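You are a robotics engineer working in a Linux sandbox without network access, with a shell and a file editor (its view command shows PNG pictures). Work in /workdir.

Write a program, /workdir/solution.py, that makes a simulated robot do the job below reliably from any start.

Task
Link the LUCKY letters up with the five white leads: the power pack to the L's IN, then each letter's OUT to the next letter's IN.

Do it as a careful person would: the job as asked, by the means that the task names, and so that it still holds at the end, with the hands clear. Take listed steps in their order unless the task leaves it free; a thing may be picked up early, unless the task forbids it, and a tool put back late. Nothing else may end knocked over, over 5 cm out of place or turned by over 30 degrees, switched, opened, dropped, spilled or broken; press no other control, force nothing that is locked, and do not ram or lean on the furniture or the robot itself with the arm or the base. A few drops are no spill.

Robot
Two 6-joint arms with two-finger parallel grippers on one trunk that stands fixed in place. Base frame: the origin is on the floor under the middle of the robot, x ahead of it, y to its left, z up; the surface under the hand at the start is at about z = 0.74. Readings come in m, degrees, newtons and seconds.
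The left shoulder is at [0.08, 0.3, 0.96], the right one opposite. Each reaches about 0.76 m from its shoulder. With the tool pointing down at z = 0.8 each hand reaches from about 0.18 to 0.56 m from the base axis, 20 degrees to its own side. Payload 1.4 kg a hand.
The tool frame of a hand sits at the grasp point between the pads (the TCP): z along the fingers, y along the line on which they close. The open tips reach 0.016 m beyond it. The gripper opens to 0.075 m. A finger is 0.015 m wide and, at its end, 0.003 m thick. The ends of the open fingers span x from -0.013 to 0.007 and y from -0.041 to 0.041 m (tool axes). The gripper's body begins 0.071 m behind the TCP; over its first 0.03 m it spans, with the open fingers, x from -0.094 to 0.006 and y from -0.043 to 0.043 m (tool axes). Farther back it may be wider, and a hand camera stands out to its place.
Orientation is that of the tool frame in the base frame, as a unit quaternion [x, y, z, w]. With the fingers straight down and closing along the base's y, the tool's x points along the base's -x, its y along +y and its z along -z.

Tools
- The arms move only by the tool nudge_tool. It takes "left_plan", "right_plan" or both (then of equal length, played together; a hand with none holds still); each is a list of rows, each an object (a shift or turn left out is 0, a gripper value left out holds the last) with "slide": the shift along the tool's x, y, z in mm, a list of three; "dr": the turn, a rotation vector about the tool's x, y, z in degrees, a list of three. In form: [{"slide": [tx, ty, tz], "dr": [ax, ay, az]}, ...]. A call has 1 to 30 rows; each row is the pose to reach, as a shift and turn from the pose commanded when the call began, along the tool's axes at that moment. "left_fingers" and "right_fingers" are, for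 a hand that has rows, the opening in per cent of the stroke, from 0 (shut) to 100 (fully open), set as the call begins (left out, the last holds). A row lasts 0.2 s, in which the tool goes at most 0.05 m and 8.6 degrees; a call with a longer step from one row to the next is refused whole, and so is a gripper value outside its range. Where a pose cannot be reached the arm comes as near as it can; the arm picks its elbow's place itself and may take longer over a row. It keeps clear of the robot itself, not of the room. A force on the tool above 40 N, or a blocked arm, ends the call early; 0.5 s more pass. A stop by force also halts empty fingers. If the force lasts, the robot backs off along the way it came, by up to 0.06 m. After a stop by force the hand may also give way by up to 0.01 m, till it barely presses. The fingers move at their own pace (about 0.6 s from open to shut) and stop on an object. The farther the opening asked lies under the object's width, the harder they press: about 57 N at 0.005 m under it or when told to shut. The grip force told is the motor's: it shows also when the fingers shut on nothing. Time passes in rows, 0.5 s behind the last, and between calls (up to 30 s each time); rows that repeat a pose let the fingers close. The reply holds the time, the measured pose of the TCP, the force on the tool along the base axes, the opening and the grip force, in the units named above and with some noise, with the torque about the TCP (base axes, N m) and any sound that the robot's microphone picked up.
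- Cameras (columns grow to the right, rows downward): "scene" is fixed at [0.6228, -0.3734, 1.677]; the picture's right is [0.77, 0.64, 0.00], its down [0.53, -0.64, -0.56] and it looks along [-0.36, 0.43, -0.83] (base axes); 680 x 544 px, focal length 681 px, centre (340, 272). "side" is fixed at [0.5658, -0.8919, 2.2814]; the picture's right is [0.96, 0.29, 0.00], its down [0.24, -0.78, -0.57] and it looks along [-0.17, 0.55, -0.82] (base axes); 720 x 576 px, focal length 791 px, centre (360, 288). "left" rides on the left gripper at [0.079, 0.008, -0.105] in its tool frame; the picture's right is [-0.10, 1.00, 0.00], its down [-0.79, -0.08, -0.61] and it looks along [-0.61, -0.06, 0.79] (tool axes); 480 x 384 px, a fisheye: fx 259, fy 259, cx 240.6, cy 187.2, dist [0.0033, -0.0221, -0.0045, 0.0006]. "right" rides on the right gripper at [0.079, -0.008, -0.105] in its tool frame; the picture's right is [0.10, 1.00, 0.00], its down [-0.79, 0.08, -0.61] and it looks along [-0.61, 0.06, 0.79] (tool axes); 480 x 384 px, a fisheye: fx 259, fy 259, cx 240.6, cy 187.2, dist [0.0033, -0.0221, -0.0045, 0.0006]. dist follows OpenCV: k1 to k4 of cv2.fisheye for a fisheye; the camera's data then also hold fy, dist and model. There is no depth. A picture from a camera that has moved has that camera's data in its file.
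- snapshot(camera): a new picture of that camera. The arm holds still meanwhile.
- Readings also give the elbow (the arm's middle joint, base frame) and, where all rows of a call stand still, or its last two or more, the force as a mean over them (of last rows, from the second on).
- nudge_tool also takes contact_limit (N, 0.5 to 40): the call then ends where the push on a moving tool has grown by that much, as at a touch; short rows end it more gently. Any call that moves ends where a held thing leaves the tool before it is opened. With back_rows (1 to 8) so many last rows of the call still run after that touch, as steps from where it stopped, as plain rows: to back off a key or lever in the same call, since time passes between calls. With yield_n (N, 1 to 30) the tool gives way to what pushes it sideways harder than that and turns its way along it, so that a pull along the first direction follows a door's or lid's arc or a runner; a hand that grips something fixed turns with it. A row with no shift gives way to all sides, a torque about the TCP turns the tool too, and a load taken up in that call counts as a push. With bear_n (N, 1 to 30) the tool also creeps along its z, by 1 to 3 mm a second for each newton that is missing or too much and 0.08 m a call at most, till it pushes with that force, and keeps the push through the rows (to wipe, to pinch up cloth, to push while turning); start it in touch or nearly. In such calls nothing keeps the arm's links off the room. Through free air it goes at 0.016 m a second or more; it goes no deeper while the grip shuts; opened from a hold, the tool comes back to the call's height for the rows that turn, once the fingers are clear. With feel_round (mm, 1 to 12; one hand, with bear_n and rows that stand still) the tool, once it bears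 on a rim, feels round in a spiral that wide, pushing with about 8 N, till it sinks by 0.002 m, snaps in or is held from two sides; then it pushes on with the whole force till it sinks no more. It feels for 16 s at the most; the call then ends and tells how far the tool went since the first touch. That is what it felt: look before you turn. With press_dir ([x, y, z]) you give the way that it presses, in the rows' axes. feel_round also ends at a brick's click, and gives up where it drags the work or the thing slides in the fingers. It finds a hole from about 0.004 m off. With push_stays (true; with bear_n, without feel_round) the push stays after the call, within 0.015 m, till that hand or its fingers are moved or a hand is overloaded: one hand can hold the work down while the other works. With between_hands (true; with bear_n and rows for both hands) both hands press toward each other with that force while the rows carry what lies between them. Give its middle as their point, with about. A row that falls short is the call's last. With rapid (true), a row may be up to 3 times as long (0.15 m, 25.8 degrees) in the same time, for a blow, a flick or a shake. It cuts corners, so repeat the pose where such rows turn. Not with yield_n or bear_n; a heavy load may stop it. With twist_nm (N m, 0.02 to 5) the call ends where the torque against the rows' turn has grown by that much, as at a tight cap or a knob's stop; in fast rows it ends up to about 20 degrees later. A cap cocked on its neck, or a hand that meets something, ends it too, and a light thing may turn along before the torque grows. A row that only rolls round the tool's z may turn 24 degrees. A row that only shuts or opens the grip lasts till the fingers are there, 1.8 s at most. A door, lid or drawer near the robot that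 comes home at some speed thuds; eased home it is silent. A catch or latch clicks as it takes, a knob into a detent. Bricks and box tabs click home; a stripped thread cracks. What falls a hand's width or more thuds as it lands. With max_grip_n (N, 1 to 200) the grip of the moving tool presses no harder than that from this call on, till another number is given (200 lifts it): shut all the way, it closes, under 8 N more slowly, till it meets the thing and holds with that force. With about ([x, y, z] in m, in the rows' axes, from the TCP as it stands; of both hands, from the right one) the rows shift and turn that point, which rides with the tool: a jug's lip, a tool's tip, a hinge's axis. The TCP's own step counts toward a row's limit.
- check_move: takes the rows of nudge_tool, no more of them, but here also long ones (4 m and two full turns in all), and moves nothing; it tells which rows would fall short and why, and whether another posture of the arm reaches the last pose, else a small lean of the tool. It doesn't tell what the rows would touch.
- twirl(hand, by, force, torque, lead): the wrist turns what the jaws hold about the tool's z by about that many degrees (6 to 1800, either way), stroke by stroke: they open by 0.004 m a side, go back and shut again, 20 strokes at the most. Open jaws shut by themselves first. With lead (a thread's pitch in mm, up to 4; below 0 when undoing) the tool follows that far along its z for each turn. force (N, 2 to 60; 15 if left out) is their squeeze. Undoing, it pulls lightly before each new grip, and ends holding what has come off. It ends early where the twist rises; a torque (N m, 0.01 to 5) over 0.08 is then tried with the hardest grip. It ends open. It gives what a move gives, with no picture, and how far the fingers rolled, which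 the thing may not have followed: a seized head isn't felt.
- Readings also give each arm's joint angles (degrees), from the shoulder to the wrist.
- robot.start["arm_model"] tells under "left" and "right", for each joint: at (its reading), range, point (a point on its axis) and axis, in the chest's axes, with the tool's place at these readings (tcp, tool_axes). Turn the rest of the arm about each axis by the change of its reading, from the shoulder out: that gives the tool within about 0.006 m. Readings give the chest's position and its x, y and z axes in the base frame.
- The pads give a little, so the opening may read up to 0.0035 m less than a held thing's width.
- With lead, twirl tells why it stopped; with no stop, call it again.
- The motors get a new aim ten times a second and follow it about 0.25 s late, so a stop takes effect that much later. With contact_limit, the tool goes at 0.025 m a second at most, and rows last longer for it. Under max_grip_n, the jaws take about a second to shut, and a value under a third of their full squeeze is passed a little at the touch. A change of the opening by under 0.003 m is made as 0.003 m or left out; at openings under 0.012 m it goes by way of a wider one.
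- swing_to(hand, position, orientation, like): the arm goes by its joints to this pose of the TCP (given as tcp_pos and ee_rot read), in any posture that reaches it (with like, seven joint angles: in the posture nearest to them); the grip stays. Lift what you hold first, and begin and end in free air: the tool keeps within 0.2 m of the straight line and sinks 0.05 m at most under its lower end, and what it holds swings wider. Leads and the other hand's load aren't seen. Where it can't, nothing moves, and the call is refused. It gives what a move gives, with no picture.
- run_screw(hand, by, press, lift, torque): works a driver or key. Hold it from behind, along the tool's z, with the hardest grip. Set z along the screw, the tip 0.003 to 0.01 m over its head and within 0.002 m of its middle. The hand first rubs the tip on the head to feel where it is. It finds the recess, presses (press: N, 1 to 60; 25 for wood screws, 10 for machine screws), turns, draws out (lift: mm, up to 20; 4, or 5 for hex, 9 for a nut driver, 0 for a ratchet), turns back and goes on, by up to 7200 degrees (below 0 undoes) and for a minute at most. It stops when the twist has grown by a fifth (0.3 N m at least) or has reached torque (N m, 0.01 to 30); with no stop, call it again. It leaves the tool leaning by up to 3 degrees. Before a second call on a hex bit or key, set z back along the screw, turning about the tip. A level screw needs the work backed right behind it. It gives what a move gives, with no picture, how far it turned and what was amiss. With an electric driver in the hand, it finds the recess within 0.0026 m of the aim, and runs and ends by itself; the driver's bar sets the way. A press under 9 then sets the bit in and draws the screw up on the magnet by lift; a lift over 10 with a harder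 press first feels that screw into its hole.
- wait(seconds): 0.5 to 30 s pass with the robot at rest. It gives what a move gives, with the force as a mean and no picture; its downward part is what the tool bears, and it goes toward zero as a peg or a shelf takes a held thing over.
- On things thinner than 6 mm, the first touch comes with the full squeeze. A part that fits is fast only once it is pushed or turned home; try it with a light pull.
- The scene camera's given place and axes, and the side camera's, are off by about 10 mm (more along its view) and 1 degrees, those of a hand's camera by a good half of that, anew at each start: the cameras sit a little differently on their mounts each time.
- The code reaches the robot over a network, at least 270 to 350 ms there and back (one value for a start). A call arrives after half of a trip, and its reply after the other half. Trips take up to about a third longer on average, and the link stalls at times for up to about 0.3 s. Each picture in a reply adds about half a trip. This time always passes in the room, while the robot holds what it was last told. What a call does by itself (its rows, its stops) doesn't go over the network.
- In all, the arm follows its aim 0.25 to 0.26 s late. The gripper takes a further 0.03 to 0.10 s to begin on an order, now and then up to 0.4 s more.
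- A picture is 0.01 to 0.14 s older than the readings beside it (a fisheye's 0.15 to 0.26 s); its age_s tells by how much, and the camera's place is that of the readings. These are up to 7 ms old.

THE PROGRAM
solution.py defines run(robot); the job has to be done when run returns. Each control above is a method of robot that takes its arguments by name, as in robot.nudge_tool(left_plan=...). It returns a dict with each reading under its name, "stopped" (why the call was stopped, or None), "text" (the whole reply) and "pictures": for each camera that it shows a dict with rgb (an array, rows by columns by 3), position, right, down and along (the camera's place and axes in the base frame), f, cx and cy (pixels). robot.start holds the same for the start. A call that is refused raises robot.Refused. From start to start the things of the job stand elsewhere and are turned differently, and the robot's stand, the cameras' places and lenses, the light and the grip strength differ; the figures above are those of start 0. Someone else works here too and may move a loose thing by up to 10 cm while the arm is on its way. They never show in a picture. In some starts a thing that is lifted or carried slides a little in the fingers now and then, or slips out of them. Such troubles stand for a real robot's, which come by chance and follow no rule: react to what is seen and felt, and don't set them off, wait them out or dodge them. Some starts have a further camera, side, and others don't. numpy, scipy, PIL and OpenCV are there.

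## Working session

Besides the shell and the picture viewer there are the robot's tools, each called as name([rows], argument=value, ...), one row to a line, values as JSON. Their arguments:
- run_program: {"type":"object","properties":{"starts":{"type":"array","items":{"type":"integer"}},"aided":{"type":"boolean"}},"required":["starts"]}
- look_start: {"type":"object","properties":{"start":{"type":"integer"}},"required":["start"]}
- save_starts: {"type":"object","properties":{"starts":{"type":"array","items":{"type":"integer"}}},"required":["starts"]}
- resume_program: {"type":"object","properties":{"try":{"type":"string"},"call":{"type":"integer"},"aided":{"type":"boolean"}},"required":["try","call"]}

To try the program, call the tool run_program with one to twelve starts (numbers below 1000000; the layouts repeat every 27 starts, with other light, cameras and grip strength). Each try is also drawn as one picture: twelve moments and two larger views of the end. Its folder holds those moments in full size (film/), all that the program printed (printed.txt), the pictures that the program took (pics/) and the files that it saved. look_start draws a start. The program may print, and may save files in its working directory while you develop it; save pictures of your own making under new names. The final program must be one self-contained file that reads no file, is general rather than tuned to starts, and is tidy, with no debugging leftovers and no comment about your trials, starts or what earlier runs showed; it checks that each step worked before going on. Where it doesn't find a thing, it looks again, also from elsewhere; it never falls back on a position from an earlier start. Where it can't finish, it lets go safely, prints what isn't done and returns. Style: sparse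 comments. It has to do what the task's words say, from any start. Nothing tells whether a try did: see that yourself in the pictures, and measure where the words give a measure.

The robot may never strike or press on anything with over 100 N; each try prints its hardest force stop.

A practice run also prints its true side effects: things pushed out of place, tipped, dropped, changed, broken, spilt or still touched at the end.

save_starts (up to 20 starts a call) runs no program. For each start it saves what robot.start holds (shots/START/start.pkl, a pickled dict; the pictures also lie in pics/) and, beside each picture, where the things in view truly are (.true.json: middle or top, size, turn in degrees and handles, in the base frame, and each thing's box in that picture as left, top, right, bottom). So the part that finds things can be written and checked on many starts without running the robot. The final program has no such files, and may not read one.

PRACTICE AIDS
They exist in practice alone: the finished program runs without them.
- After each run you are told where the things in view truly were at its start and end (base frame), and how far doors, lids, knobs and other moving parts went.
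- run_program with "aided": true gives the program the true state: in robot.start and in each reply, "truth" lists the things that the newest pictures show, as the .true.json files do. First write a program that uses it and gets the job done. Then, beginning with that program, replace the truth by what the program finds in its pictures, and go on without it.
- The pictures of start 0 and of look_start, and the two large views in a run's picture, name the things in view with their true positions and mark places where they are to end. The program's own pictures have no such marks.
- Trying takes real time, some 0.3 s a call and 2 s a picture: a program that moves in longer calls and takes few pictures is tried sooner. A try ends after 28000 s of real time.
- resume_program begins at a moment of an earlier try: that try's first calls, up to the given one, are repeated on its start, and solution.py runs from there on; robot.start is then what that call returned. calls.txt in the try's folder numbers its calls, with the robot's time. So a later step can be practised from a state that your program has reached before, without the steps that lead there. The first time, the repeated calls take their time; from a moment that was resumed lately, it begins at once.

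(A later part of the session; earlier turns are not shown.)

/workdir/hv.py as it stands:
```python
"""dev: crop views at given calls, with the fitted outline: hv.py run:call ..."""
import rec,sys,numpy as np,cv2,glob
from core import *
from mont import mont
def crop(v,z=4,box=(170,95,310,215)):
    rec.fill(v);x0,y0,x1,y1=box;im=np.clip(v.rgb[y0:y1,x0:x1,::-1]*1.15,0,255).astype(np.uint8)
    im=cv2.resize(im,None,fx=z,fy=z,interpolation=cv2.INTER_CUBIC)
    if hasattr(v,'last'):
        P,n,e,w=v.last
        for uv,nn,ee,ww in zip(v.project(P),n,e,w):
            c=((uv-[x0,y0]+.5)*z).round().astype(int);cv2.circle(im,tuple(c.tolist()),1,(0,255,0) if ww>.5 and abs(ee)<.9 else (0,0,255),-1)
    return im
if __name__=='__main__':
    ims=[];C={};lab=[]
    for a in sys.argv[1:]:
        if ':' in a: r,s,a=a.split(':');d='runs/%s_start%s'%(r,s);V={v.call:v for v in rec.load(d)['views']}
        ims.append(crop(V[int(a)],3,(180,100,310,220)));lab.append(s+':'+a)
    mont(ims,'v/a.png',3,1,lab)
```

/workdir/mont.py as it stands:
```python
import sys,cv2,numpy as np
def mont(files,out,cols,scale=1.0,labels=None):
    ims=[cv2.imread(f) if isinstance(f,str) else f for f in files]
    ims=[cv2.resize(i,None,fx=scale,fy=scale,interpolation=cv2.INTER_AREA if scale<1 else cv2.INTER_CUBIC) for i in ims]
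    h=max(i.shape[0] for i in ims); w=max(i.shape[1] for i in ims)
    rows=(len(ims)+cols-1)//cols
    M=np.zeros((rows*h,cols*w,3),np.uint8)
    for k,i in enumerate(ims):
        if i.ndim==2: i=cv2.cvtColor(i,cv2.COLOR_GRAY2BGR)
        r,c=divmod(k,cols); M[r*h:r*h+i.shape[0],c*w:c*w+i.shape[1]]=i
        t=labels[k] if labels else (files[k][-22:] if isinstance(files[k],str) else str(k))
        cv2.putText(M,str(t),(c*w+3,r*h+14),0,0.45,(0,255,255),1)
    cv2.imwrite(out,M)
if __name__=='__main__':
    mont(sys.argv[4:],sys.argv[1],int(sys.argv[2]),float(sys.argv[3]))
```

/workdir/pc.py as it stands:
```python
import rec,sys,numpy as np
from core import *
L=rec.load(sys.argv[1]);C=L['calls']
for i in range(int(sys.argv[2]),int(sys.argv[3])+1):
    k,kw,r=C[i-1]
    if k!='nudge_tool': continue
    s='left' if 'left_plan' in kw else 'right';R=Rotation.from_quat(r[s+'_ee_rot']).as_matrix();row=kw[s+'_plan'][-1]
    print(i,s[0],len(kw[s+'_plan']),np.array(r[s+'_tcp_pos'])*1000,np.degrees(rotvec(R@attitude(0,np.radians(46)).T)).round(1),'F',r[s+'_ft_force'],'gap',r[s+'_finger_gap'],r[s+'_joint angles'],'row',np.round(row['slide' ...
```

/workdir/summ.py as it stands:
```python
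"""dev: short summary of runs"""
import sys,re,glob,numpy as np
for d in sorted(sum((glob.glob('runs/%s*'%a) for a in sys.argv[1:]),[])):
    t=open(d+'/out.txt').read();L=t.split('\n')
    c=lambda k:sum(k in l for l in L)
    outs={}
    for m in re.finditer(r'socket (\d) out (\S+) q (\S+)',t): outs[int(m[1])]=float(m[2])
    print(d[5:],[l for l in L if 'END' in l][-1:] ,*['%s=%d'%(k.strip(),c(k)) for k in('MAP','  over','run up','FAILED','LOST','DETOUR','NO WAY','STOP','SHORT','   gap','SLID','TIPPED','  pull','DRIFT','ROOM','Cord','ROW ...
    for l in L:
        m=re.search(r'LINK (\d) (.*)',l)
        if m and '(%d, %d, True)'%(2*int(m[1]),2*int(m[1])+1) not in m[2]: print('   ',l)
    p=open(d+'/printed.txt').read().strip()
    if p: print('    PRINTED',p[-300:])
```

run_program(starts=[4,11,14,15,16,18])

```text
start 4: the program ran to its end; ended at 976 s after 618 calls; force stops 0; side effects: none; picture: runs/021_start4/film.png
truly, at the start (base frame, m): link lead middle [0.224, 0.285, 0.743]; barrel plug middle [0.31, 0.28, 0.746], turned -109.0 degrees; barrel plug middle [0.294, 0.235, 0.746], turned -109.0 degrees; link lead middle [0.298, 0.068, 0.743]; barrel plug middle [0.36, 0.128, 0.746], turned -62.0 degrees; barrel plug middle [0.382, 0.086, 0.746], turned -62.0 degrees; link lead middle [0.261, -0.043, 0.743]; barrel plug middle [0.331, 0.008, 0.746], turned -69.0 degrees; barrel plug middle [0.347, -0.037, 0.746], turned -69.0 degrees; link lead middle [0.341, -0.093, 0.743]; barrel plug middle [0.427, -0.095, 0.746], turned -107.0 degrees; barrel plug middle [0.412, -0.141, 0.746], turned -107.0 degrees; link lead middle [0.346, -0.254, 0.743]; barrel plug middle [0.416, -0.203, 0.746], turned -70.0 degrees; barrel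 plug middle [0.433, -0.248, 0.746], turned -70.0 degrees; peg board middle [0.375, -0.525, 0.856], turned 0.0 degrees
truly, at the end (base frame, m): link lead middle [0.381, 0.263, 0.754]; barrel plug middle [0.461, 0.305, 0.766], turned -90.0 degrees; barrel plug middle [0.461, 0.222, 0.766], turned -90.0 degrees; link lead middle [0.38, 0.133, 0.754]; barrel plug middle [0.461, 0.168, 0.766], turned -91.0 degrees; barrel plug middle [0.461, 0.097, 0.766], turned -91.0 degrees; link lead middle [0.38, 0.008, 0.754]; barrel plug middle [0.461, 0.043, 0.766], turned -91.0 degrees; barrel plug middle [0.461, -0.028, 0.766], turned -89.0 degrees; link lead middle [0.38, -0.119, 0.753]; barrel plug middle [0.461, -0.082, 0.765], turned -90.0 degrees; barrel plug middle [0.461, -0.153, 0.766], turned -89.0 degrees; link lead middle [0.38, -0.243, 0.754]; barrel plug middle [0.461, -0.207, 0.766], turned -90.0 degrees; barrel plug middle [0.461, -0.278, 0.766], turned -90.0 degrees; peg board middle [0.375, -0.525, 0.856], turned 0.0 degrees

start 11: the program ran to its end; ended at 944 s after 583 calls; force stops 0; side effects: none; picture: runs/021_start11/film.png
truly, at the start (base frame, m): link lead middle [0.278, 0.251, 0.743]; barrel plug middle [0.352, 0.294, 0.746], turned -76.0 degrees; barrel plug middle [0.364, 0.248, 0.746], turned -76.0 degrees; link lead middle [0.358, 0.178, 0.743]; barrel plug middle [0.444, 0.178, 0.746], turned -106.0 degrees; barrel plug middle [0.431, 0.132, 0.746], turned -106.0 degrees; link lead middle [0.37, -0.003, 0.743]; barrel plug middle [0.44, 0.047, 0.746], turned -71.0 degrees; barrel plug middle [0.456, 0.001, 0.746], turned -71.0 degrees; link lead middle [0.331, -0.14, 0.743]; barrel plug middle [0.412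, -0.111, 0.746], turned -87.0 degrees; barrel plug middle [0.415, -0.159, 0.746], turned -87.0 degrees; link lead middle [0.344, -0.231, 0.743]; barrel plug middle [0.429, -0.217, 0.746], turned -97.0 degrees; barrel plug middle [0.424, -0.264, 0.746], turned -97.0 degrees; peg board middle [0.425, -0.525, 0.856], turned 0.0 degrees
truly, at the end (base frame, m): link lead middle [0.431, 0.264, 0.754]; barrel plug middle [0.511, 0.305, 0.766], turned -90.0 degrees; barrel plug middle [0.511, 0.222, 0.766], turned -90.0 degrees; link lead middle [0.43, 0.132, 0.754]; barrel plug middle [0.511, 0.168, 0.766], turned -90.0 degrees; barrel plug middle [0.511, 0.097, 0.766], turned -90.0 degrees; link lead middle [0.43, 0.007, 0.755]; barrel plug middle [0.511, 0.043, 0.766], turned -90.0 degrees; barrel plug middle [0.511, -0.028, 0.766], turned -90.0 degrees; link lead middle [0.43, -0.118, 0.755]; barrel plug middle [0.511, -0.082, 0.766], turned -90.0 degrees; barrel plug middle [0.511, -0.153, 0.766], turned -90.0 degrees; link lead middle [0.43, -0.243, 0.753]; barrel plug middle [0.511, -0.207, 0.765], turned -90.0 degrees; barrel plug middle [0.511, -0.278, 0.766], turned -90.0 degrees; peg board middle [0.425, -0.525, 0.856], turned 0.0 degrees

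start 14: the program ran to its end; ended at 891 s after 590 calls; force stops 0; side effects: none; picture: runs/021_start14/film.png
truly, at the start (base frame, m): link lead middle [0.346, 0.136, 0.743]; barrel plug middle [0.413, 0.191, 0.746], turned -66.0 degrees; barrel plug middle [0.432, 0.147, 0.746], turned -66.0 degrees; link lead middle [0.238, 0.003, 0.743]; barrel plug middle [0.312, 0.048, 0.746], turned -74.0 degrees; barrel plug middle [0.324, 0.002, 0.746], turned -74.0 degrees; link lead middle [0.303, -0.061, 0.743]; barrel plug middle [0.389, -0.064, 0.746], turned -108.0 degrees; barrel plug middle [0.374, -0.11, 0.746], turned -108.0 degrees; link lead middle [0.279, -0.227, 0.743]; barrel plug middle [0.365, -0.223, 0.746], turned -104.0 degrees; barrel plug middle [0.353, -0.27, 0.746], turned -104.0 degrees; link lead middle [0.292, -0.38, 0.743]; barrel plug middle [0.377, -0.367, 0.746], turned -97.0 degrees; barrel plug middle [0.371, -0.414, 0.746], turned -97.0 degrees; peg board middle [0.375, -0.625, 0.856], turned 0.0 degrees
truly, at the end (base frame, m): link lead middle [0.381, 0.164, 0.754]; barrel plug middle [0.461, 0.205, 0.766], turned -90.0 degrees; barrel plug middle [0.461, 0.122, 0.766], turned -90.0 degrees; link lead middle [0.38, 0.033, 0.755]; barrel plug middle [0.461, 0.068, 0.766], turned -90.0 degrees; barrel plug middle [0.461, -0.003, 0.766], turned -91.0 degrees; link lead middle [0.38, -0.094, 0.754]; barrel plug middle [0.461, -0.057, 0.766], turned -90.0 degrees; barrel plug middle [0.461, -0.128, 0.766], turned -90.0 degrees; link lead middle [0.38, -0.217, 0.754]; barrel plug middle [0.461, -0.182, 0.766], turned -90.0 degrees; barrel plug middle [0.461, -0.253, 0.766], turned -90.0 degrees; link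 lead middle [0.38, -0.342, 0.754]; barrel plug middle [0.461, -0.307, 0.766], turned -90.0 degrees; barrel plug middle [0.461, -0.378, 0.766], turned -90.0 degrees; peg board middle [0.375, -0.625, 0.856], turned 0.0 degrees
RESYNC [-0.41  0.92  1.45 -2.2  -0.11 -0.19]

start 15: the program ran to its end; ended at 984 s after 631 calls; force stops 0; side effects: none; picture: runs/021_start15/film.png
truly, at the start (base frame, m): link lead middle [0.362, 0.283, 0.743]; barrel plug middle [0.448, 0.288, 0.746], turned -102.0 degrees; barrel plug middle [0.438, 0.241, 0.746], turned -102.0 degrees; link lead middle [0.322, 0.027, 0.743]; barrel plug middle [0.374, 0.096, 0.746], turned -53.0 degrees; barrel plug middle [0.403, 0.057, 0.746], turned -53.0 degrees; link lead middle [0.396, -0.041, 0.743]; barrel plug middle [0.48, -0.021, 0.746], turned -92.0 degrees; barrel plug middle [0.478, -0.069, 0.746], turned -92.0 degrees; link lead middle [0.316, -0.101, 0.743]; barrel plug middle [0.398, -0.129, 0.746], turned -125.0 degrees; barrel plug middle [0.371, -0.168, 0.746], turned -125.0 degrees; link lead middle [0.277, -0.215, 0.743]; barrel plug middle [0.363, -0.215, 0.746], turned -106.0 degrees; barrel plug middle [0.35, -0.261, 0.746], turned -106.0 degrees; peg board middle [0.425, -0.575, 0.856], turned 0.0 degrees
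truly, at the end (base frame, m): link lead middle [0.431, 0.213, 0.754]; barrel plug middle [0.511, 0.255, 0.766], turned -90.0 degrees; barrel plug middle [0.511, 0.172, 0.766], turned -90.0 degrees; link lead middle [0.43, 0.083, 0.755]; barrel plug middle [0.511, 0.118, 0.766], turned -90.0 degrees; barrel plug middle [0.511, 0.047, 0.766], turned -90.0 degrees; link lead middle [0.43, -0.044, 0.754]; barrel plug middle [0.511, -0.007, 0.766], turned -90.0 degrees; barrel plug middle [0.511, -0.078, 0.766], turned -90.0 degrees; link lead middle [0.43, -0.168, 0.755]; barrel plug middle [0.511, -0.132, 0.766], turned -90.0 degrees; barrel plug middle [0.511, -0.203, 0.766], turned -90.0 degrees; link lead middle [0.43, -0.292, 0.755]; barrel plug middle [0.511, -0.257, 0.766], turned -90.0 degrees; barrel plug middle [0.511, -0.328, 0.766], turned -90.0 degrees; peg board middle [0.425, -0.575, 0.856], turned 0.0 degrees
RESYNC [ 0.77  1.34 -1.18 -0.68  0.84  0.86]
RESYNC [-0.79 -1.    1.2  -1.29  0.07 -1.03]

start 16: the program ran to its end; ended at 927 s after 583 calls; force stops 0; side effects: none; picture: runs/021_start16/film.png
truly, at the start (base frame, m): link lead middle [0.273, 0.23, 0.743]; barrel plug middle [0.358, 0.242, 0.746], turned -98.0 degrees; barrel plug middle [0.351, 0.194, 0.746], turned -98.0 degrees; link lead middle [0.291, 0.054, 0.743]; barrel plug middle [0.349, 0.117, 0.746], turned -59.0 degrees; barrel plug middle [0.374, 0.076, 0.746], turned -59.0 degrees; link lead middle [0.338, -0.064, 0.743]; barrel plug middle [0.421, -0.041, 0.746], turned -91.0 degrees; barrel plug middle [0.42, -0.089, 0.746], turned -91.0 degrees; link lead middle [0.325, -0.17, 0.743]; barrel plug middle [0.409, -0.149, 0.746], turned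 -92.0 degrees; barrel plug middle [0.407, -0.197, 0.746], turned -92.0 degrees; link lead middle [0.3, -0.305, 0.743]; barrel plug middle [0.356, -0.239, 0.746], turned -57.0 degrees; barrel plug middle [0.382, -0.28, 0.746], turned -57.0 degrees; peg board middle [0.425, -0.575, 0.856], turned 0.0 degrees
truly, at the end (base frame, m): link lead middle [0.43, 0.213, 0.754]; barrel plug middle [0.511, 0.255, 0.766], turned -90.0 degrees; barrel plug middle [0.511, 0.172, 0.765], turned -90.0 degrees; link lead middle [0.43, 0.083, 0.755]; barrel plug middle [0.511, 0.118, 0.766], turned -90.0 degrees; barrel plug middle [0.511, 0.047, 0.766], turned -91.0 degrees; link lead middle [0.43, -0.043, 0.753]; barrel plug middle [0.511, -0.007, 0.766], turned -90.0 degrees; barrel plug middle [0.511, -0.078, 0.766], turned -90.0 degrees; link lead middle [0.43, -0.168, 0.754]; barrel plug middle [0.511, -0.132, 0.766], turned -90.0 degrees; barrel plug middle [0.511, -0.203, 0.766], turned -90.0 degrees; link lead middle [0.43, -0.293, 0.755]; barrel plug middle [0.511, -0.257, 0.766], turned -90.0 degrees; barrel plug middle [0.511, -0.328, 0.766], turned -90.0 degrees; peg board middle [0.425, -0.575, 0.856], turned 0.0 degrees

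start 18: the program ran to its end; ended at 1144 s after 743 calls; force stops 1, the hardest at 40 N; side effects: none; picture: runs/021_start18/film.png
truly, at the start (base frame, m): link lead middle [0.311, 0.154, 0.743]; barrel plug middle [0.397, 0.16, 0.746], turned -102.0 degrees; barrel plug middle [0.387, 0.113, 0.746], turned -102.0 degrees; link lead middle [0.287, 0.063, 0.743]; barrel plug middle [0.369, 0.039, 0.746], turned -122.0 degrees; barrel plug middle [0.344, -0.001, 0.746], turned -122.0 degrees; link lead middle [0.366, -0.146, 0.743]; barrel plug middle [0.438, -0.1, 0.746], turned -73.0 degrees; barrel plug middle [0.452, -0.146, 0.746], turned -73.0 degrees; link lead middle [0.36, -0.24, 0.743]; barrel plug middle [0.439, -0.207, 0.746], turned -83.0 degrees; barrel plug middle [0.445, -0.255, 0.746], turned -83.0 degrees; link lead middle [0.295, -0.29, 0.743]; barrel plug middle [0.378, -0.316, 0.746], turned -123.0 degrees; barrel plug middle [0.351, -0.356, 0.746], turned -123.0 degrees; peg board middle [0.425, -0.625, 0.856], turned 0.0 degrees
truly, at the end (base frame, m): link lead middle [0.431, 0.164, 0.754]; barrel plug middle [0.511, 0.205, 0.766], turned -90.0 degrees; barrel plug middle [0.511, 0.122, 0.766], turned -90.0 degrees; link lead middle [0.43, 0.032, 0.755]; barrel plug middle [0.511, 0.068, 0.766], turned -90.0 degrees; barrel plug middle [0.511, -0.003, 0.766], turned -90.0 degrees; link lead middle [0.43, -0.094, 0.754]; barrel plug middle [0.511, -0.057, 0.766], turned -89.0 degrees; barrel plug middle [0.511, -0.128, 0.766], turned -90.0 degrees; link lead middle [0.43, -0.218, 0.755]; barrel plug middle [0.511, -0.182, 0.766], turned -90.0 degrees; barrel plug middle [0.511, -0.253, 0.766], turned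 -90.0 degrees; link lead middle [0.43, -0.343, 0.755]; barrel plug middle [0.511, -0.307, 0.766], turned -90.0 degrees; barrel plug middle [0.511, -0.378, 0.766], turned -90.0 degrees; peg board middle [0.425, -0.625, 0.856], turned 0.0 degrees
RESYNC [ 0.79 -1.95  1.12 -0.07 -0.52  1.13]
RESYNC [ 0.32  1.28  0.79 -2.33  1.08 -0.49]
RESYNC [ 0.04  1.19  0.25 -0.36  1.4   0.86]
RESYNC [-0.31  0.68 -2.24  0.12  1.55  0.34]
RESYNC [ 0.28  0.8   0.61 -2.17  0.81  0.95]
RESYNC [-0.4   0.84  0.24 -1.54 -1.44 -0.31]
```

```bash
cd /workdir; python3 summ.py 021 | cut -c1-260; grep -n -B8 -A3 "STOP" runs/021_start18/out.txt | cut -d- -f2- | cut -c1-150 | head -40; grep -h -A1 "  pull" runs/021_start{4,11,14}/out.txt | grep tip | cut -c1-70
```

```text
021_start11 ['[583] END 10 876 s'] MAP=22 over=35 run up=13 pull=8 out [-0.6, -0.7, -0.6, -0.1, -0.5, -0.4, -0.8, -0.6, 0.0, -0.4]
021_start14 ['[590] END 10 860 s'] MAP=22 over=39 run up=17 SHORT=1 SLID=1 pull=6 out [-0.5, -0.2, -0.4, -1.0, -0.4, -0.4, -0.5, -0.8, -1.0, -1.1]
    PRINTED RESYNC [-0.41  0.92  1.45 -2.2  -0.11 -0.19]
021_start15 ['[631] END 10 931 s'] MAP=23 over=43 run up=20 DETOUR=2 pull=8 ROOM=2 out [-0.9, -0.7, -0.4, -1.1, -0.8, -0.9, -0.8, -1.1, -0.9, -0.9]
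    PRINTED RESYNC [ 0.77  1.34 -1.18 -0.68  0.84  0.86]
RESYNC [-0.79 -1.    1.2  -1.29  0.07 -1.03]
021_start16 ['[583] END 10 892 s'] MAP=21 over=38 run up=20 pull=7 out [-0.9, 0.4, -0.6, -1.0, -0.3, -0.4, -0.5, -0.6, -0.9, -0.9]
021_start18 ['[743] END 10 1127 s'] MAP=24 over=49 run up=37 FAILED=3 STOP=1 SLID=1 pull=8 out [-0.2, -0.5, -0.5, -0.8, -0.4, -0.4, -0.5, -0.7, -0.8, -0.6]
    PRINTED RESYNC [ 0.79 -1.95  1.12 -0.07 -0.52  1.13]
RESYNC [ 0.32  1.28  0.79 -2.33  1.08 -0.49]
RESYNC [ 0.04  1.19  0.25 -0.36  1.4   0.86]
RESYNC [-0.31  0.68 -2.24  0.12  1.55  0.34]
RESYNC [ 0.28  0.8   0.61 -2.17  0.81  0.95]
RESYNC [-0.4   0.84  0.24 -1.54 -1.44 -0.31]
021_start4 ['[618] END 10 923 s'] MAP=23 over=41 run up=20 DETOUR=1 SHORT=1 pull=7 out [-0.6, 0.0, -0.6, -0.5, -0.7, -0.5, -0.0, -0.4, -0.6, -1.0]
    [-0.22  0.65 -0.02  0.11 -2.04 -4.32 -0.65 -0.23 -0.52] [ -5.6    7.3    9.27 -10.92   0.11   8.16] 
    [-0.06  0.91  0.43  4.9  -0.22 -3.04  0.03 -0.36 -0.47] [ 5.26 -3.87 -6.5  10.92 -0.11  1.32]
[38] MAP 0 (397,153,-12)>3 (340,-14,-33)>2 (369,25,-30)>1 (387,106,-13)>0
[38] direct 1 [386.74 106.14 746.08] yaw -13 left turn 0 strain 0.55
[41]   over [-6.63  4.05 34.71] refit [0.98 0.25 0.91] 0.96875 8
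[43]   over [-3.28  1.48 -3.13] refit [0.25 0.16 0.33] 0.75369036 9
[45]   over [0.6  0.65 1.25] refit [-0.12  0.09 -0.26] 0.8987028 9
[47]   down [-0.66  1.41  3.41] [-10.8   7.5  21.5]
10:[48] STOP stopped in row 2 (left hand): the force on the tool passed its limit at 40 N (the readings are from after the 
[49]   shut [ 2.2  -0.99  4.65] [-5.92  0.   23.47] 0.0123
[50]    held [-6.05 -1.08 23.35] [-40.99  -0.19] q 0.88 gap 12.3 marks 8
[55]    held [-7.62 -1.3  21.95] [-44.17  -0.4 ] q 0.70 gap 12.3 marks 6
[279]   tip [6.53 3.66 0.18] [ 3.8  2.5 -0.9]
[280]   tip [ 5.41  4.86 -0.1 ] [6.6 2.5 0.5]
[281]   tip [ 4.59  5.58 -0.54] [7.3 1.1 0.7]
[282]   tip [ 3.35  5.75 -1.13] [11.9  2.7  0.7]
[283]   tip [ 2.43  6.27 -1.28] [16.3  3.9  0.1]
[284]   tip [ 1.51  7.23 -1.35] [18.1  4.4 -0.3]
[285]   tip [-44.34  12.16 -17.73] [ 3.9  3.3 -0.2]
[264]   tip [ 7.81 -1.38 -0.04] [ 3.6  1.3 -0.6]
[265]   tip [ 7.29 -2.26 -0.5 ] [ 4.7 -0.1 -0.3]
[266]   tip [ 6.44 -3.28 -0.71] [ 8.7 -0.1  0. ]
[267]   tip [ 4.87 -3.06 -1.78] [10.5  0.  -1. ]
[268]   tip [ 3.96 -4.07 -2.32] [11.4  1.3 -0.3]
[269]   tip [ 3.43 -4.65 -2.48] [15.8 -0.2 -0.1]
[270]   tip [ 2.72 -5.77 -2.73] [18.3 -0.4 -0.6]
[271]   tip [-1.44 -6.16 -2.96] [19.3 -0.5 -0.6]
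[328]   tip [ 6.86  3.32 -0.13] [ 4.   1.  -0.6]
[329]   tip [ 6.24  4.23 -0.5 ] [6.7 1.3 0. ]
[330]   tip [ 5.3   4.99 -1.02] [ 9.5  2.3 -0.4]
[331]   tip [ 4.08  5.   -1.84] [11.2  3.   0.1]
[332]   tip [ 3.23  5.42 -2.45] [13.1  1.7 -0.3]
[333]   tip [-40.9    2.01 -23.22] [ 0.  -1.3  9.5]
```

```bash
cd /workdir; sed -n 1,3p runs/021_start18/out.txt;  grep "down\|shut\|FAILED\|SLID\|direct\|SNAP" runs/021_start18/out.txt | cut -c1-110 | head -64; python3 pc.py runs/021_start18 44 49 | cut -c1-170
```

```text
[33] row (np.int64(84), 84, 84) [510.02 200.76  -1.52] 
    [-0.22  0.65 -0.02  0.11 -2.04 -4.32 -0.65 -0.23 -0.52] [ -5.6    7.3    9.27 -10.92   0.11   8.16] 
    [-0.06  0.91  0.43  4.9  -0.22 -3.04  0.03 -0.36 -0.47] [ 5.26 -3.87 -6.5  10.92 -0.11  1.32]
[38] direct 1 [386.74 106.14 746.08] yaw -13 left turn 0 strain 0.55
[47]   down [-0.66  1.41  3.41] [-10.8   7.5  21.5]
[49]   shut [ 2.2  -0.99  4.65] [-5.92  0.   23.47] 0.0123
[74]    SLID 0.003 0.37635510566339425
[74] FAILED 1
[83] direct 0 [435.17 195.83 746.11] yaw 21 left turn 0 strain 0.52
[92]   down [-0.56  2.71  3.05] [-6.7  0.2 14. ]
[93]   shut [0.68 1.9  3.92] [-6.76  0.   22.81] 0.0114
[122]   SNAP
[131] direct 1 [449.07 114.   746.09] yaw -34 left turn 0 strain 0.51
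[144]   down [-1.54 -1.33  3.7 ] [-8.4  3.8 17.3]
[145]   shut [ 0.59 -3.43  4.57] [-6.4   0.   23.16] 0.0111
[171]   SNAP
[184] direct 3 [339.06 -11.9  746.09] yaw -33 left turn 0 strain 1.42
[193]   down [-1.91  1.25  3.79] [-7.3  7.8 19.1]
[194]   shut [-1.16 -2.45  5.02] [-7.28  0.   24.82] 0.0108
[220]   SNAP
[229] direct 2 [417.77  80.78 746.11] yaw 52 left turn 0 strain 0.89
[238]   down [0.74 2.11 3.61] [-1.7  0.8  7. ]
[239]   shut [-0.05  3.03  4.64] [-5.41  0.   22.29] 0.0111
[266]   SNAP
[280] direct 4 [ 436.09 -100.17  746.1 ] yaw 16 right turn 0 strain 0.53
[288]   down [-1.52 -1.09  0.87] [-0.9 -0.2  7.1]
[289]   shut [-1.84  1.27  1.58] [-10.74  -0.    22.76] 0.0113
[297] FAILED 4
[306] direct 5 [ 452.11 -150.11  746.08] yaw -19 right turn 0 strain 0.51
[314]   down [-0.87  1.4   0.93] [-1.5 -0.2  6.7]
[315]   shut [-0.09  2.61  1.5 ] [-10.19   0.    22.52] 0.0113
[341]   SNAP
[350] direct 4 [459.44 -53.76 746.08] yaw 26 right turn 0 strain 0.50
[358]   down [-1.47 -0.73  0.61] [-0.6  0.8  5.2]
[359]   shut [-2.33  2.11  1.61] [-10.58  -0.    22.6 ] 0.0111
[384]   SNAP
[401]   down [-0.45 -0.53  0.1 ] [0.1 0.5 3.7]
[402]   shut [-0.64  1.34  1.  ] [-10.33  -0.    21.63] 0.0113
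[420] direct 4 [423.5 -44.8 746.1] yaw 43 right turn 0 strain 0.52
[428]   down [-2.59  0.8   0.77] [-2.7  0.   8.2]
[429]   shut [-3.86  3.89  1.69] [-9.89 -0.   22.17] 0.0111
[454]   SNAP
[467] direct 7 [ 443.45 -257.37  746.08] yaw 6 right turn 0 strain 0.61
[475]   down [-2.09 -1.07  0.62] [-1.4 -0.3  7.2]
[476]   shut [-1.75  0.4   1.18] [-11.24   0.    22.79] 0.0113
[534] FAILED 7
[543] direct 7 [ 452.06 -260.39  746.09] yaw -0 right turn 0 strain 0.59
[551]   down [-1.99  0.48  0.68] [-0.9  1.8  7.7]
[552]   shut [-1.54  1.75  1.52] [-11.03   0.    22.78] 0.0113
[579]   SNAP
[588] direct 6 [ 461.77 -184.32  746.09] yaw 24 right turn 0 strain 0.55
[596]   down [-1.53  0.26  0.54] [-2.1  0.6  8.2]
[597]   shut [-1.64  2.42  1.57] [-10.29  -0.    22.18] 0.0111
[621]   SNAP
[634] direct 9 [ 347.3  -368.59  746.1 ] yaw -33 right turn 0 strain 1.16
[642]   down [-2.21  0.29  0.82] [-3.7  2.3 12.2]
[643]   shut [-2.07  0.45  1.68] [-10.99   0.    23.07] 0.0113
[669]   SNAP
[678] direct 8 [ 407.62 -287.02  746.09] yaw 58 right turn 0 strain 0.54
[686]   down [-0.54 -0.44  0.54] [-2.2 -1.8  5.7]
[687]   shut [-1.02 -0.89  0.98] [-10.49   0.    22.09] 0.0111
[711]   SNAP
44 l 14 [382.  108.6 767.4] [-2.2 -0.8 -8.4] F [1.1, 0.6, 3.1] gap 0.023 [36.6, 26.2, 0.0, 143.8, -33.9, 108.9, 21.4] row [-3. -5.  0.] [ 1.  0. -1.]
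46 l 8 [380.8 109.1 755.4] [-2.4 -1.4 -8.4] F [-5.2, 4.6, 13.8] gap 0.0227 [36.8, 29.5, 0.0, 144.7, -38.8, 109.1, 21.5] row [13.  1. 11.] [-0.  0.  0.]
47 l 3 [380.8 109.3 754.5] [-2.7 -2.  -8.4] F [-10.8, 7.5, 21.5] gap 0.0227 [36.8, 29.8, 0.0, 145.2, -40.3, 109.2, 21.4] row [4. 0. 4.] [ 0. -0. -0.]
48 l 2 [383.7 106.9 755.7] [-3.  -3.1 -8.4] F [-2.5, -1.8, 1.2] gap 0.0186 [36.9, 30.2, 0.0, 145.2, -41.8, 109.3, 21.3] row [-16.   1.  -8.] [-0. -2. -0.]
```

```bash
cd /workdir; awk -F'[][]' '($2>=289 && $2<=297) || ($2>=476 && $2<=534)' runs/021_start18/out.txt | grep -v "run up" | cut -c1-100 | awk '/held/{h=$0;next}{print $0 "   |" substr(h,index(h,"held")+4,60)}' | cut -c1-130; python3 hv.py 021:18:290 295 297 484 492 500
```

```text
[289]   shut [-1.84  1.27  1.58] [-10.74  -0.    22.76] 0.0113   |
[297]   tip [-16.5    0.12  -6.2 ] [-5.2 -2.8  2.5]   | [-11.05  -0.53  22.43] [-45.71   0.14] q 0.92 gap 11.3 mark
[297] FAILED 4   | [-11.05  -0.53  22.43] [-45.71   0.14] q 0.92 gap 11.3 mark
[476]   shut [-1.75  0.4   1.18] [-11.24   0.    22.79] 0.0113   | [-11.05  -0.53  22.43] [-45.71   0.14] q 0.92 gap 11.3 mark
[484]   tip [-12.77   1.25  -5.63] [-4.8  0.6  3.7]   | [-11.31  -0.4   22.71] [-46.     0.04] q 0.81 gap 11.3 mark
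[486]   tip [-7.93  1.95 -0.42] [-6.1 -0.8  1. ]   | [-11.02  -0.44  23.  ] [-45.34   0.16] q 0.45 gap 11.3 mark
[488]   tip [-6.84  2.01 -1.35] [-6.4  0.5  2.4]   | [-11.03  -0.37  22.99] [-45.28   0.13] q 0.78 gap 11.3 mark
[490]   tip [-7.67  0.93 -3.91] [-5.2  0.4  1.4]   | [-8.78 -0.67 25.1 ] [-37.89   0.24] q 1.00 gap 11.3 marks 8
[492]   tip [-7.09 -0.11 -2.05] [-5.6 -0.1  2.3]   | [-8.37 -0.55 25.41] [-37.56   0.15] q 1.00 gap 11.3 marks 9
[494]   tip [-7.31 -0.21 -1.02] [-5.4  0.1  3.3]   | [-8.54 -0.65 25.28] [-37.6    0.04] q 1.00 gap 11.3 marks 8
[494]   tip [-7.31 -0.21 -1.02] [-5.4  0.1  3.3]   | [-8.54 -0.65 25.28] [-37.6    0.04] q 1.00 gap 11.3 marks 8
[496]   tip [-4.26  0.05 -0.06] [-5.8  1.4  1.9]   | [-8.54 -0.44 25.28] [-37.55   0.01] q 1.00 gap 11.3 marks 8
[498]   tip [-0.85  0.3   0.14] [-6.   0.7  2.1]   | [-8.73 -0.57 25.13] [-37.61  -0.03] q 1.00 gap 11.3 marks 8
[500]   tip [ 0.98 -0.38 -1.7 ] [-6.7  0.3  2.3]   | [-8.43 -0.57 25.36] [-37.55  -0.12] q 1.00 gap 11.3 marks 8
[502]   tip [-7.15 -0.46 -0.06] [-4.7 -0.7  2.3]   | [-8.67 -0.49 25.17] [-37.5   -0.27] q 1.00 gap 11.3 marks 8
[502]   tip [-7.15 -0.46 -0.06] [-4.7 -0.7  2.3]   | [-8.67 -0.49 25.17] [-37.5   -0.27] q 1.00 gap 11.3 marks 8
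[504]   tip [-3.9  -0.2  -0.58] [-6.2  0.7  2.7]   | [-8.36 -0.64 25.41] [-37.39  -0.26] q 0.97 gap 11.3 marks 8
[506]   tip [-0.89 -0.01  0.97] [-5.8  0.4  1.7]   | [-8.71 -0.56 25.14] [-37.56  -0.43] q 1.00 gap 11.3 marks 8
[508]   tip [ 0.33  0.13 -0.69] [-6.   0.4  2.4]   | [-8.16 -0.67 25.56] [-37.42  -0.36] q 0.97 gap 11.3 marks 8
[510]   tip [ 1.36 -0.04 -2.65] [-6.3  0.8  2.8]   | [-8.39 -0.84 25.38] [-37.33  -0.56] q 1.00 gap 11.3 marks 8
[512]   tip [-6.74 -1.58  0.55] [-5.2 -0.4  2.8]   | [-8.34 -0.91 25.42] [-37.17  -0.83] q 1.00 gap 11.3 marks 8
[514]   tip [-8.09 -0.14 -1.03] [-6.3  0.   2.3]   | [-8.49 -0.78 25.3 ] [-37.27  -0.92] q 1.00 gap 11.3 marks 9
[514]   tip [-8.09 -0.14 -1.03] [-6.3  0.   2.3]   | [-8.49 -0.78 25.3 ] [-37.27  -0.92] q 1.00 gap 11.3 marks 9
[516]   tip [-4.9   0.24 -0.01] [-6.6  0.2  1.4]   | [-8.18 -0.83 25.54] [-37.13  -1.08] q 0.97 gap 11.3 marks 8
[518]   tip [-1.   0.5 -0.2] [-5.8  0.4  2.2]   | [-8.17 -0.92 25.54] [-36.91  -1.17] q 0.93 gap 11.3 marks 8
[520]   tip [ 0.54  0.11 -0.57] [-6.4  1.   2.3]   | [-8.16 -0.82 25.55] [-37.17  -1.23] q 0.97 gap 11.3 marks 8
[522]   tip [ 1.12 -0.11 -3.15] [-6.3  0.6  2.3]   | [-8.53 -0.98 25.27] [-36.91  -1.27] q 1.00 gap 11.3 marks 8
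[524]   tip [-7.88  0.01 -0.09] [-6.2  0.6  2.2]   | [-8.96 -0.78 24.95] [-37.04  -1.03] q 0.97 gap 11.3 marks 9
[524]   tip [-7.88  0.01 -0.09] [-6.2  0.6  2.2]   | [-8.96 -0.78 24.95] [-37.04  -1.03] q 0.97 gap 11.3 marks 9
[526]   tip [-3.52  0.36 -0.5 ] [-6.1  0.   2.5]   | [-8.64 -0.8  25.19] [-36.78  -1.12] q 0.93 gap 11.3 marks 8
[528]   tip [-0.32  0.77  0.18] [-5.8  0.5  1.9]   | [-8.87 -0.96 25.02] [-37.03  -0.92] q 1.00 gap 11.3 marks 8
[530]   tip [ 0.73  0.23 -0.04] [-5.1  0.1  2.1]   | [-8.55 -0.84 25.26] [-36.69  -1.  ] q 0.93 gap 11.3 marks 8
[532]   tip [ 2.03 -0.67 -1.43] [-6.6  0.1  2.1]   | [-9.27 -0.77 24.72] [-36.39  -0.83] q 1.00 gap 11.1 marks 8
[534]   tip [ 1.59 -0.72 -2.78] [-8.3 -0.3  4.5]   | [-8.44 -0.71 25.32] [-34.13  -0.87] q 0.84 gap 10.8 marks 8
[534] FAILED 7   | [-8.44 -0.71 25.32] [-34.13  -0.87] q 0.84 gap 10.8 marks 8
```

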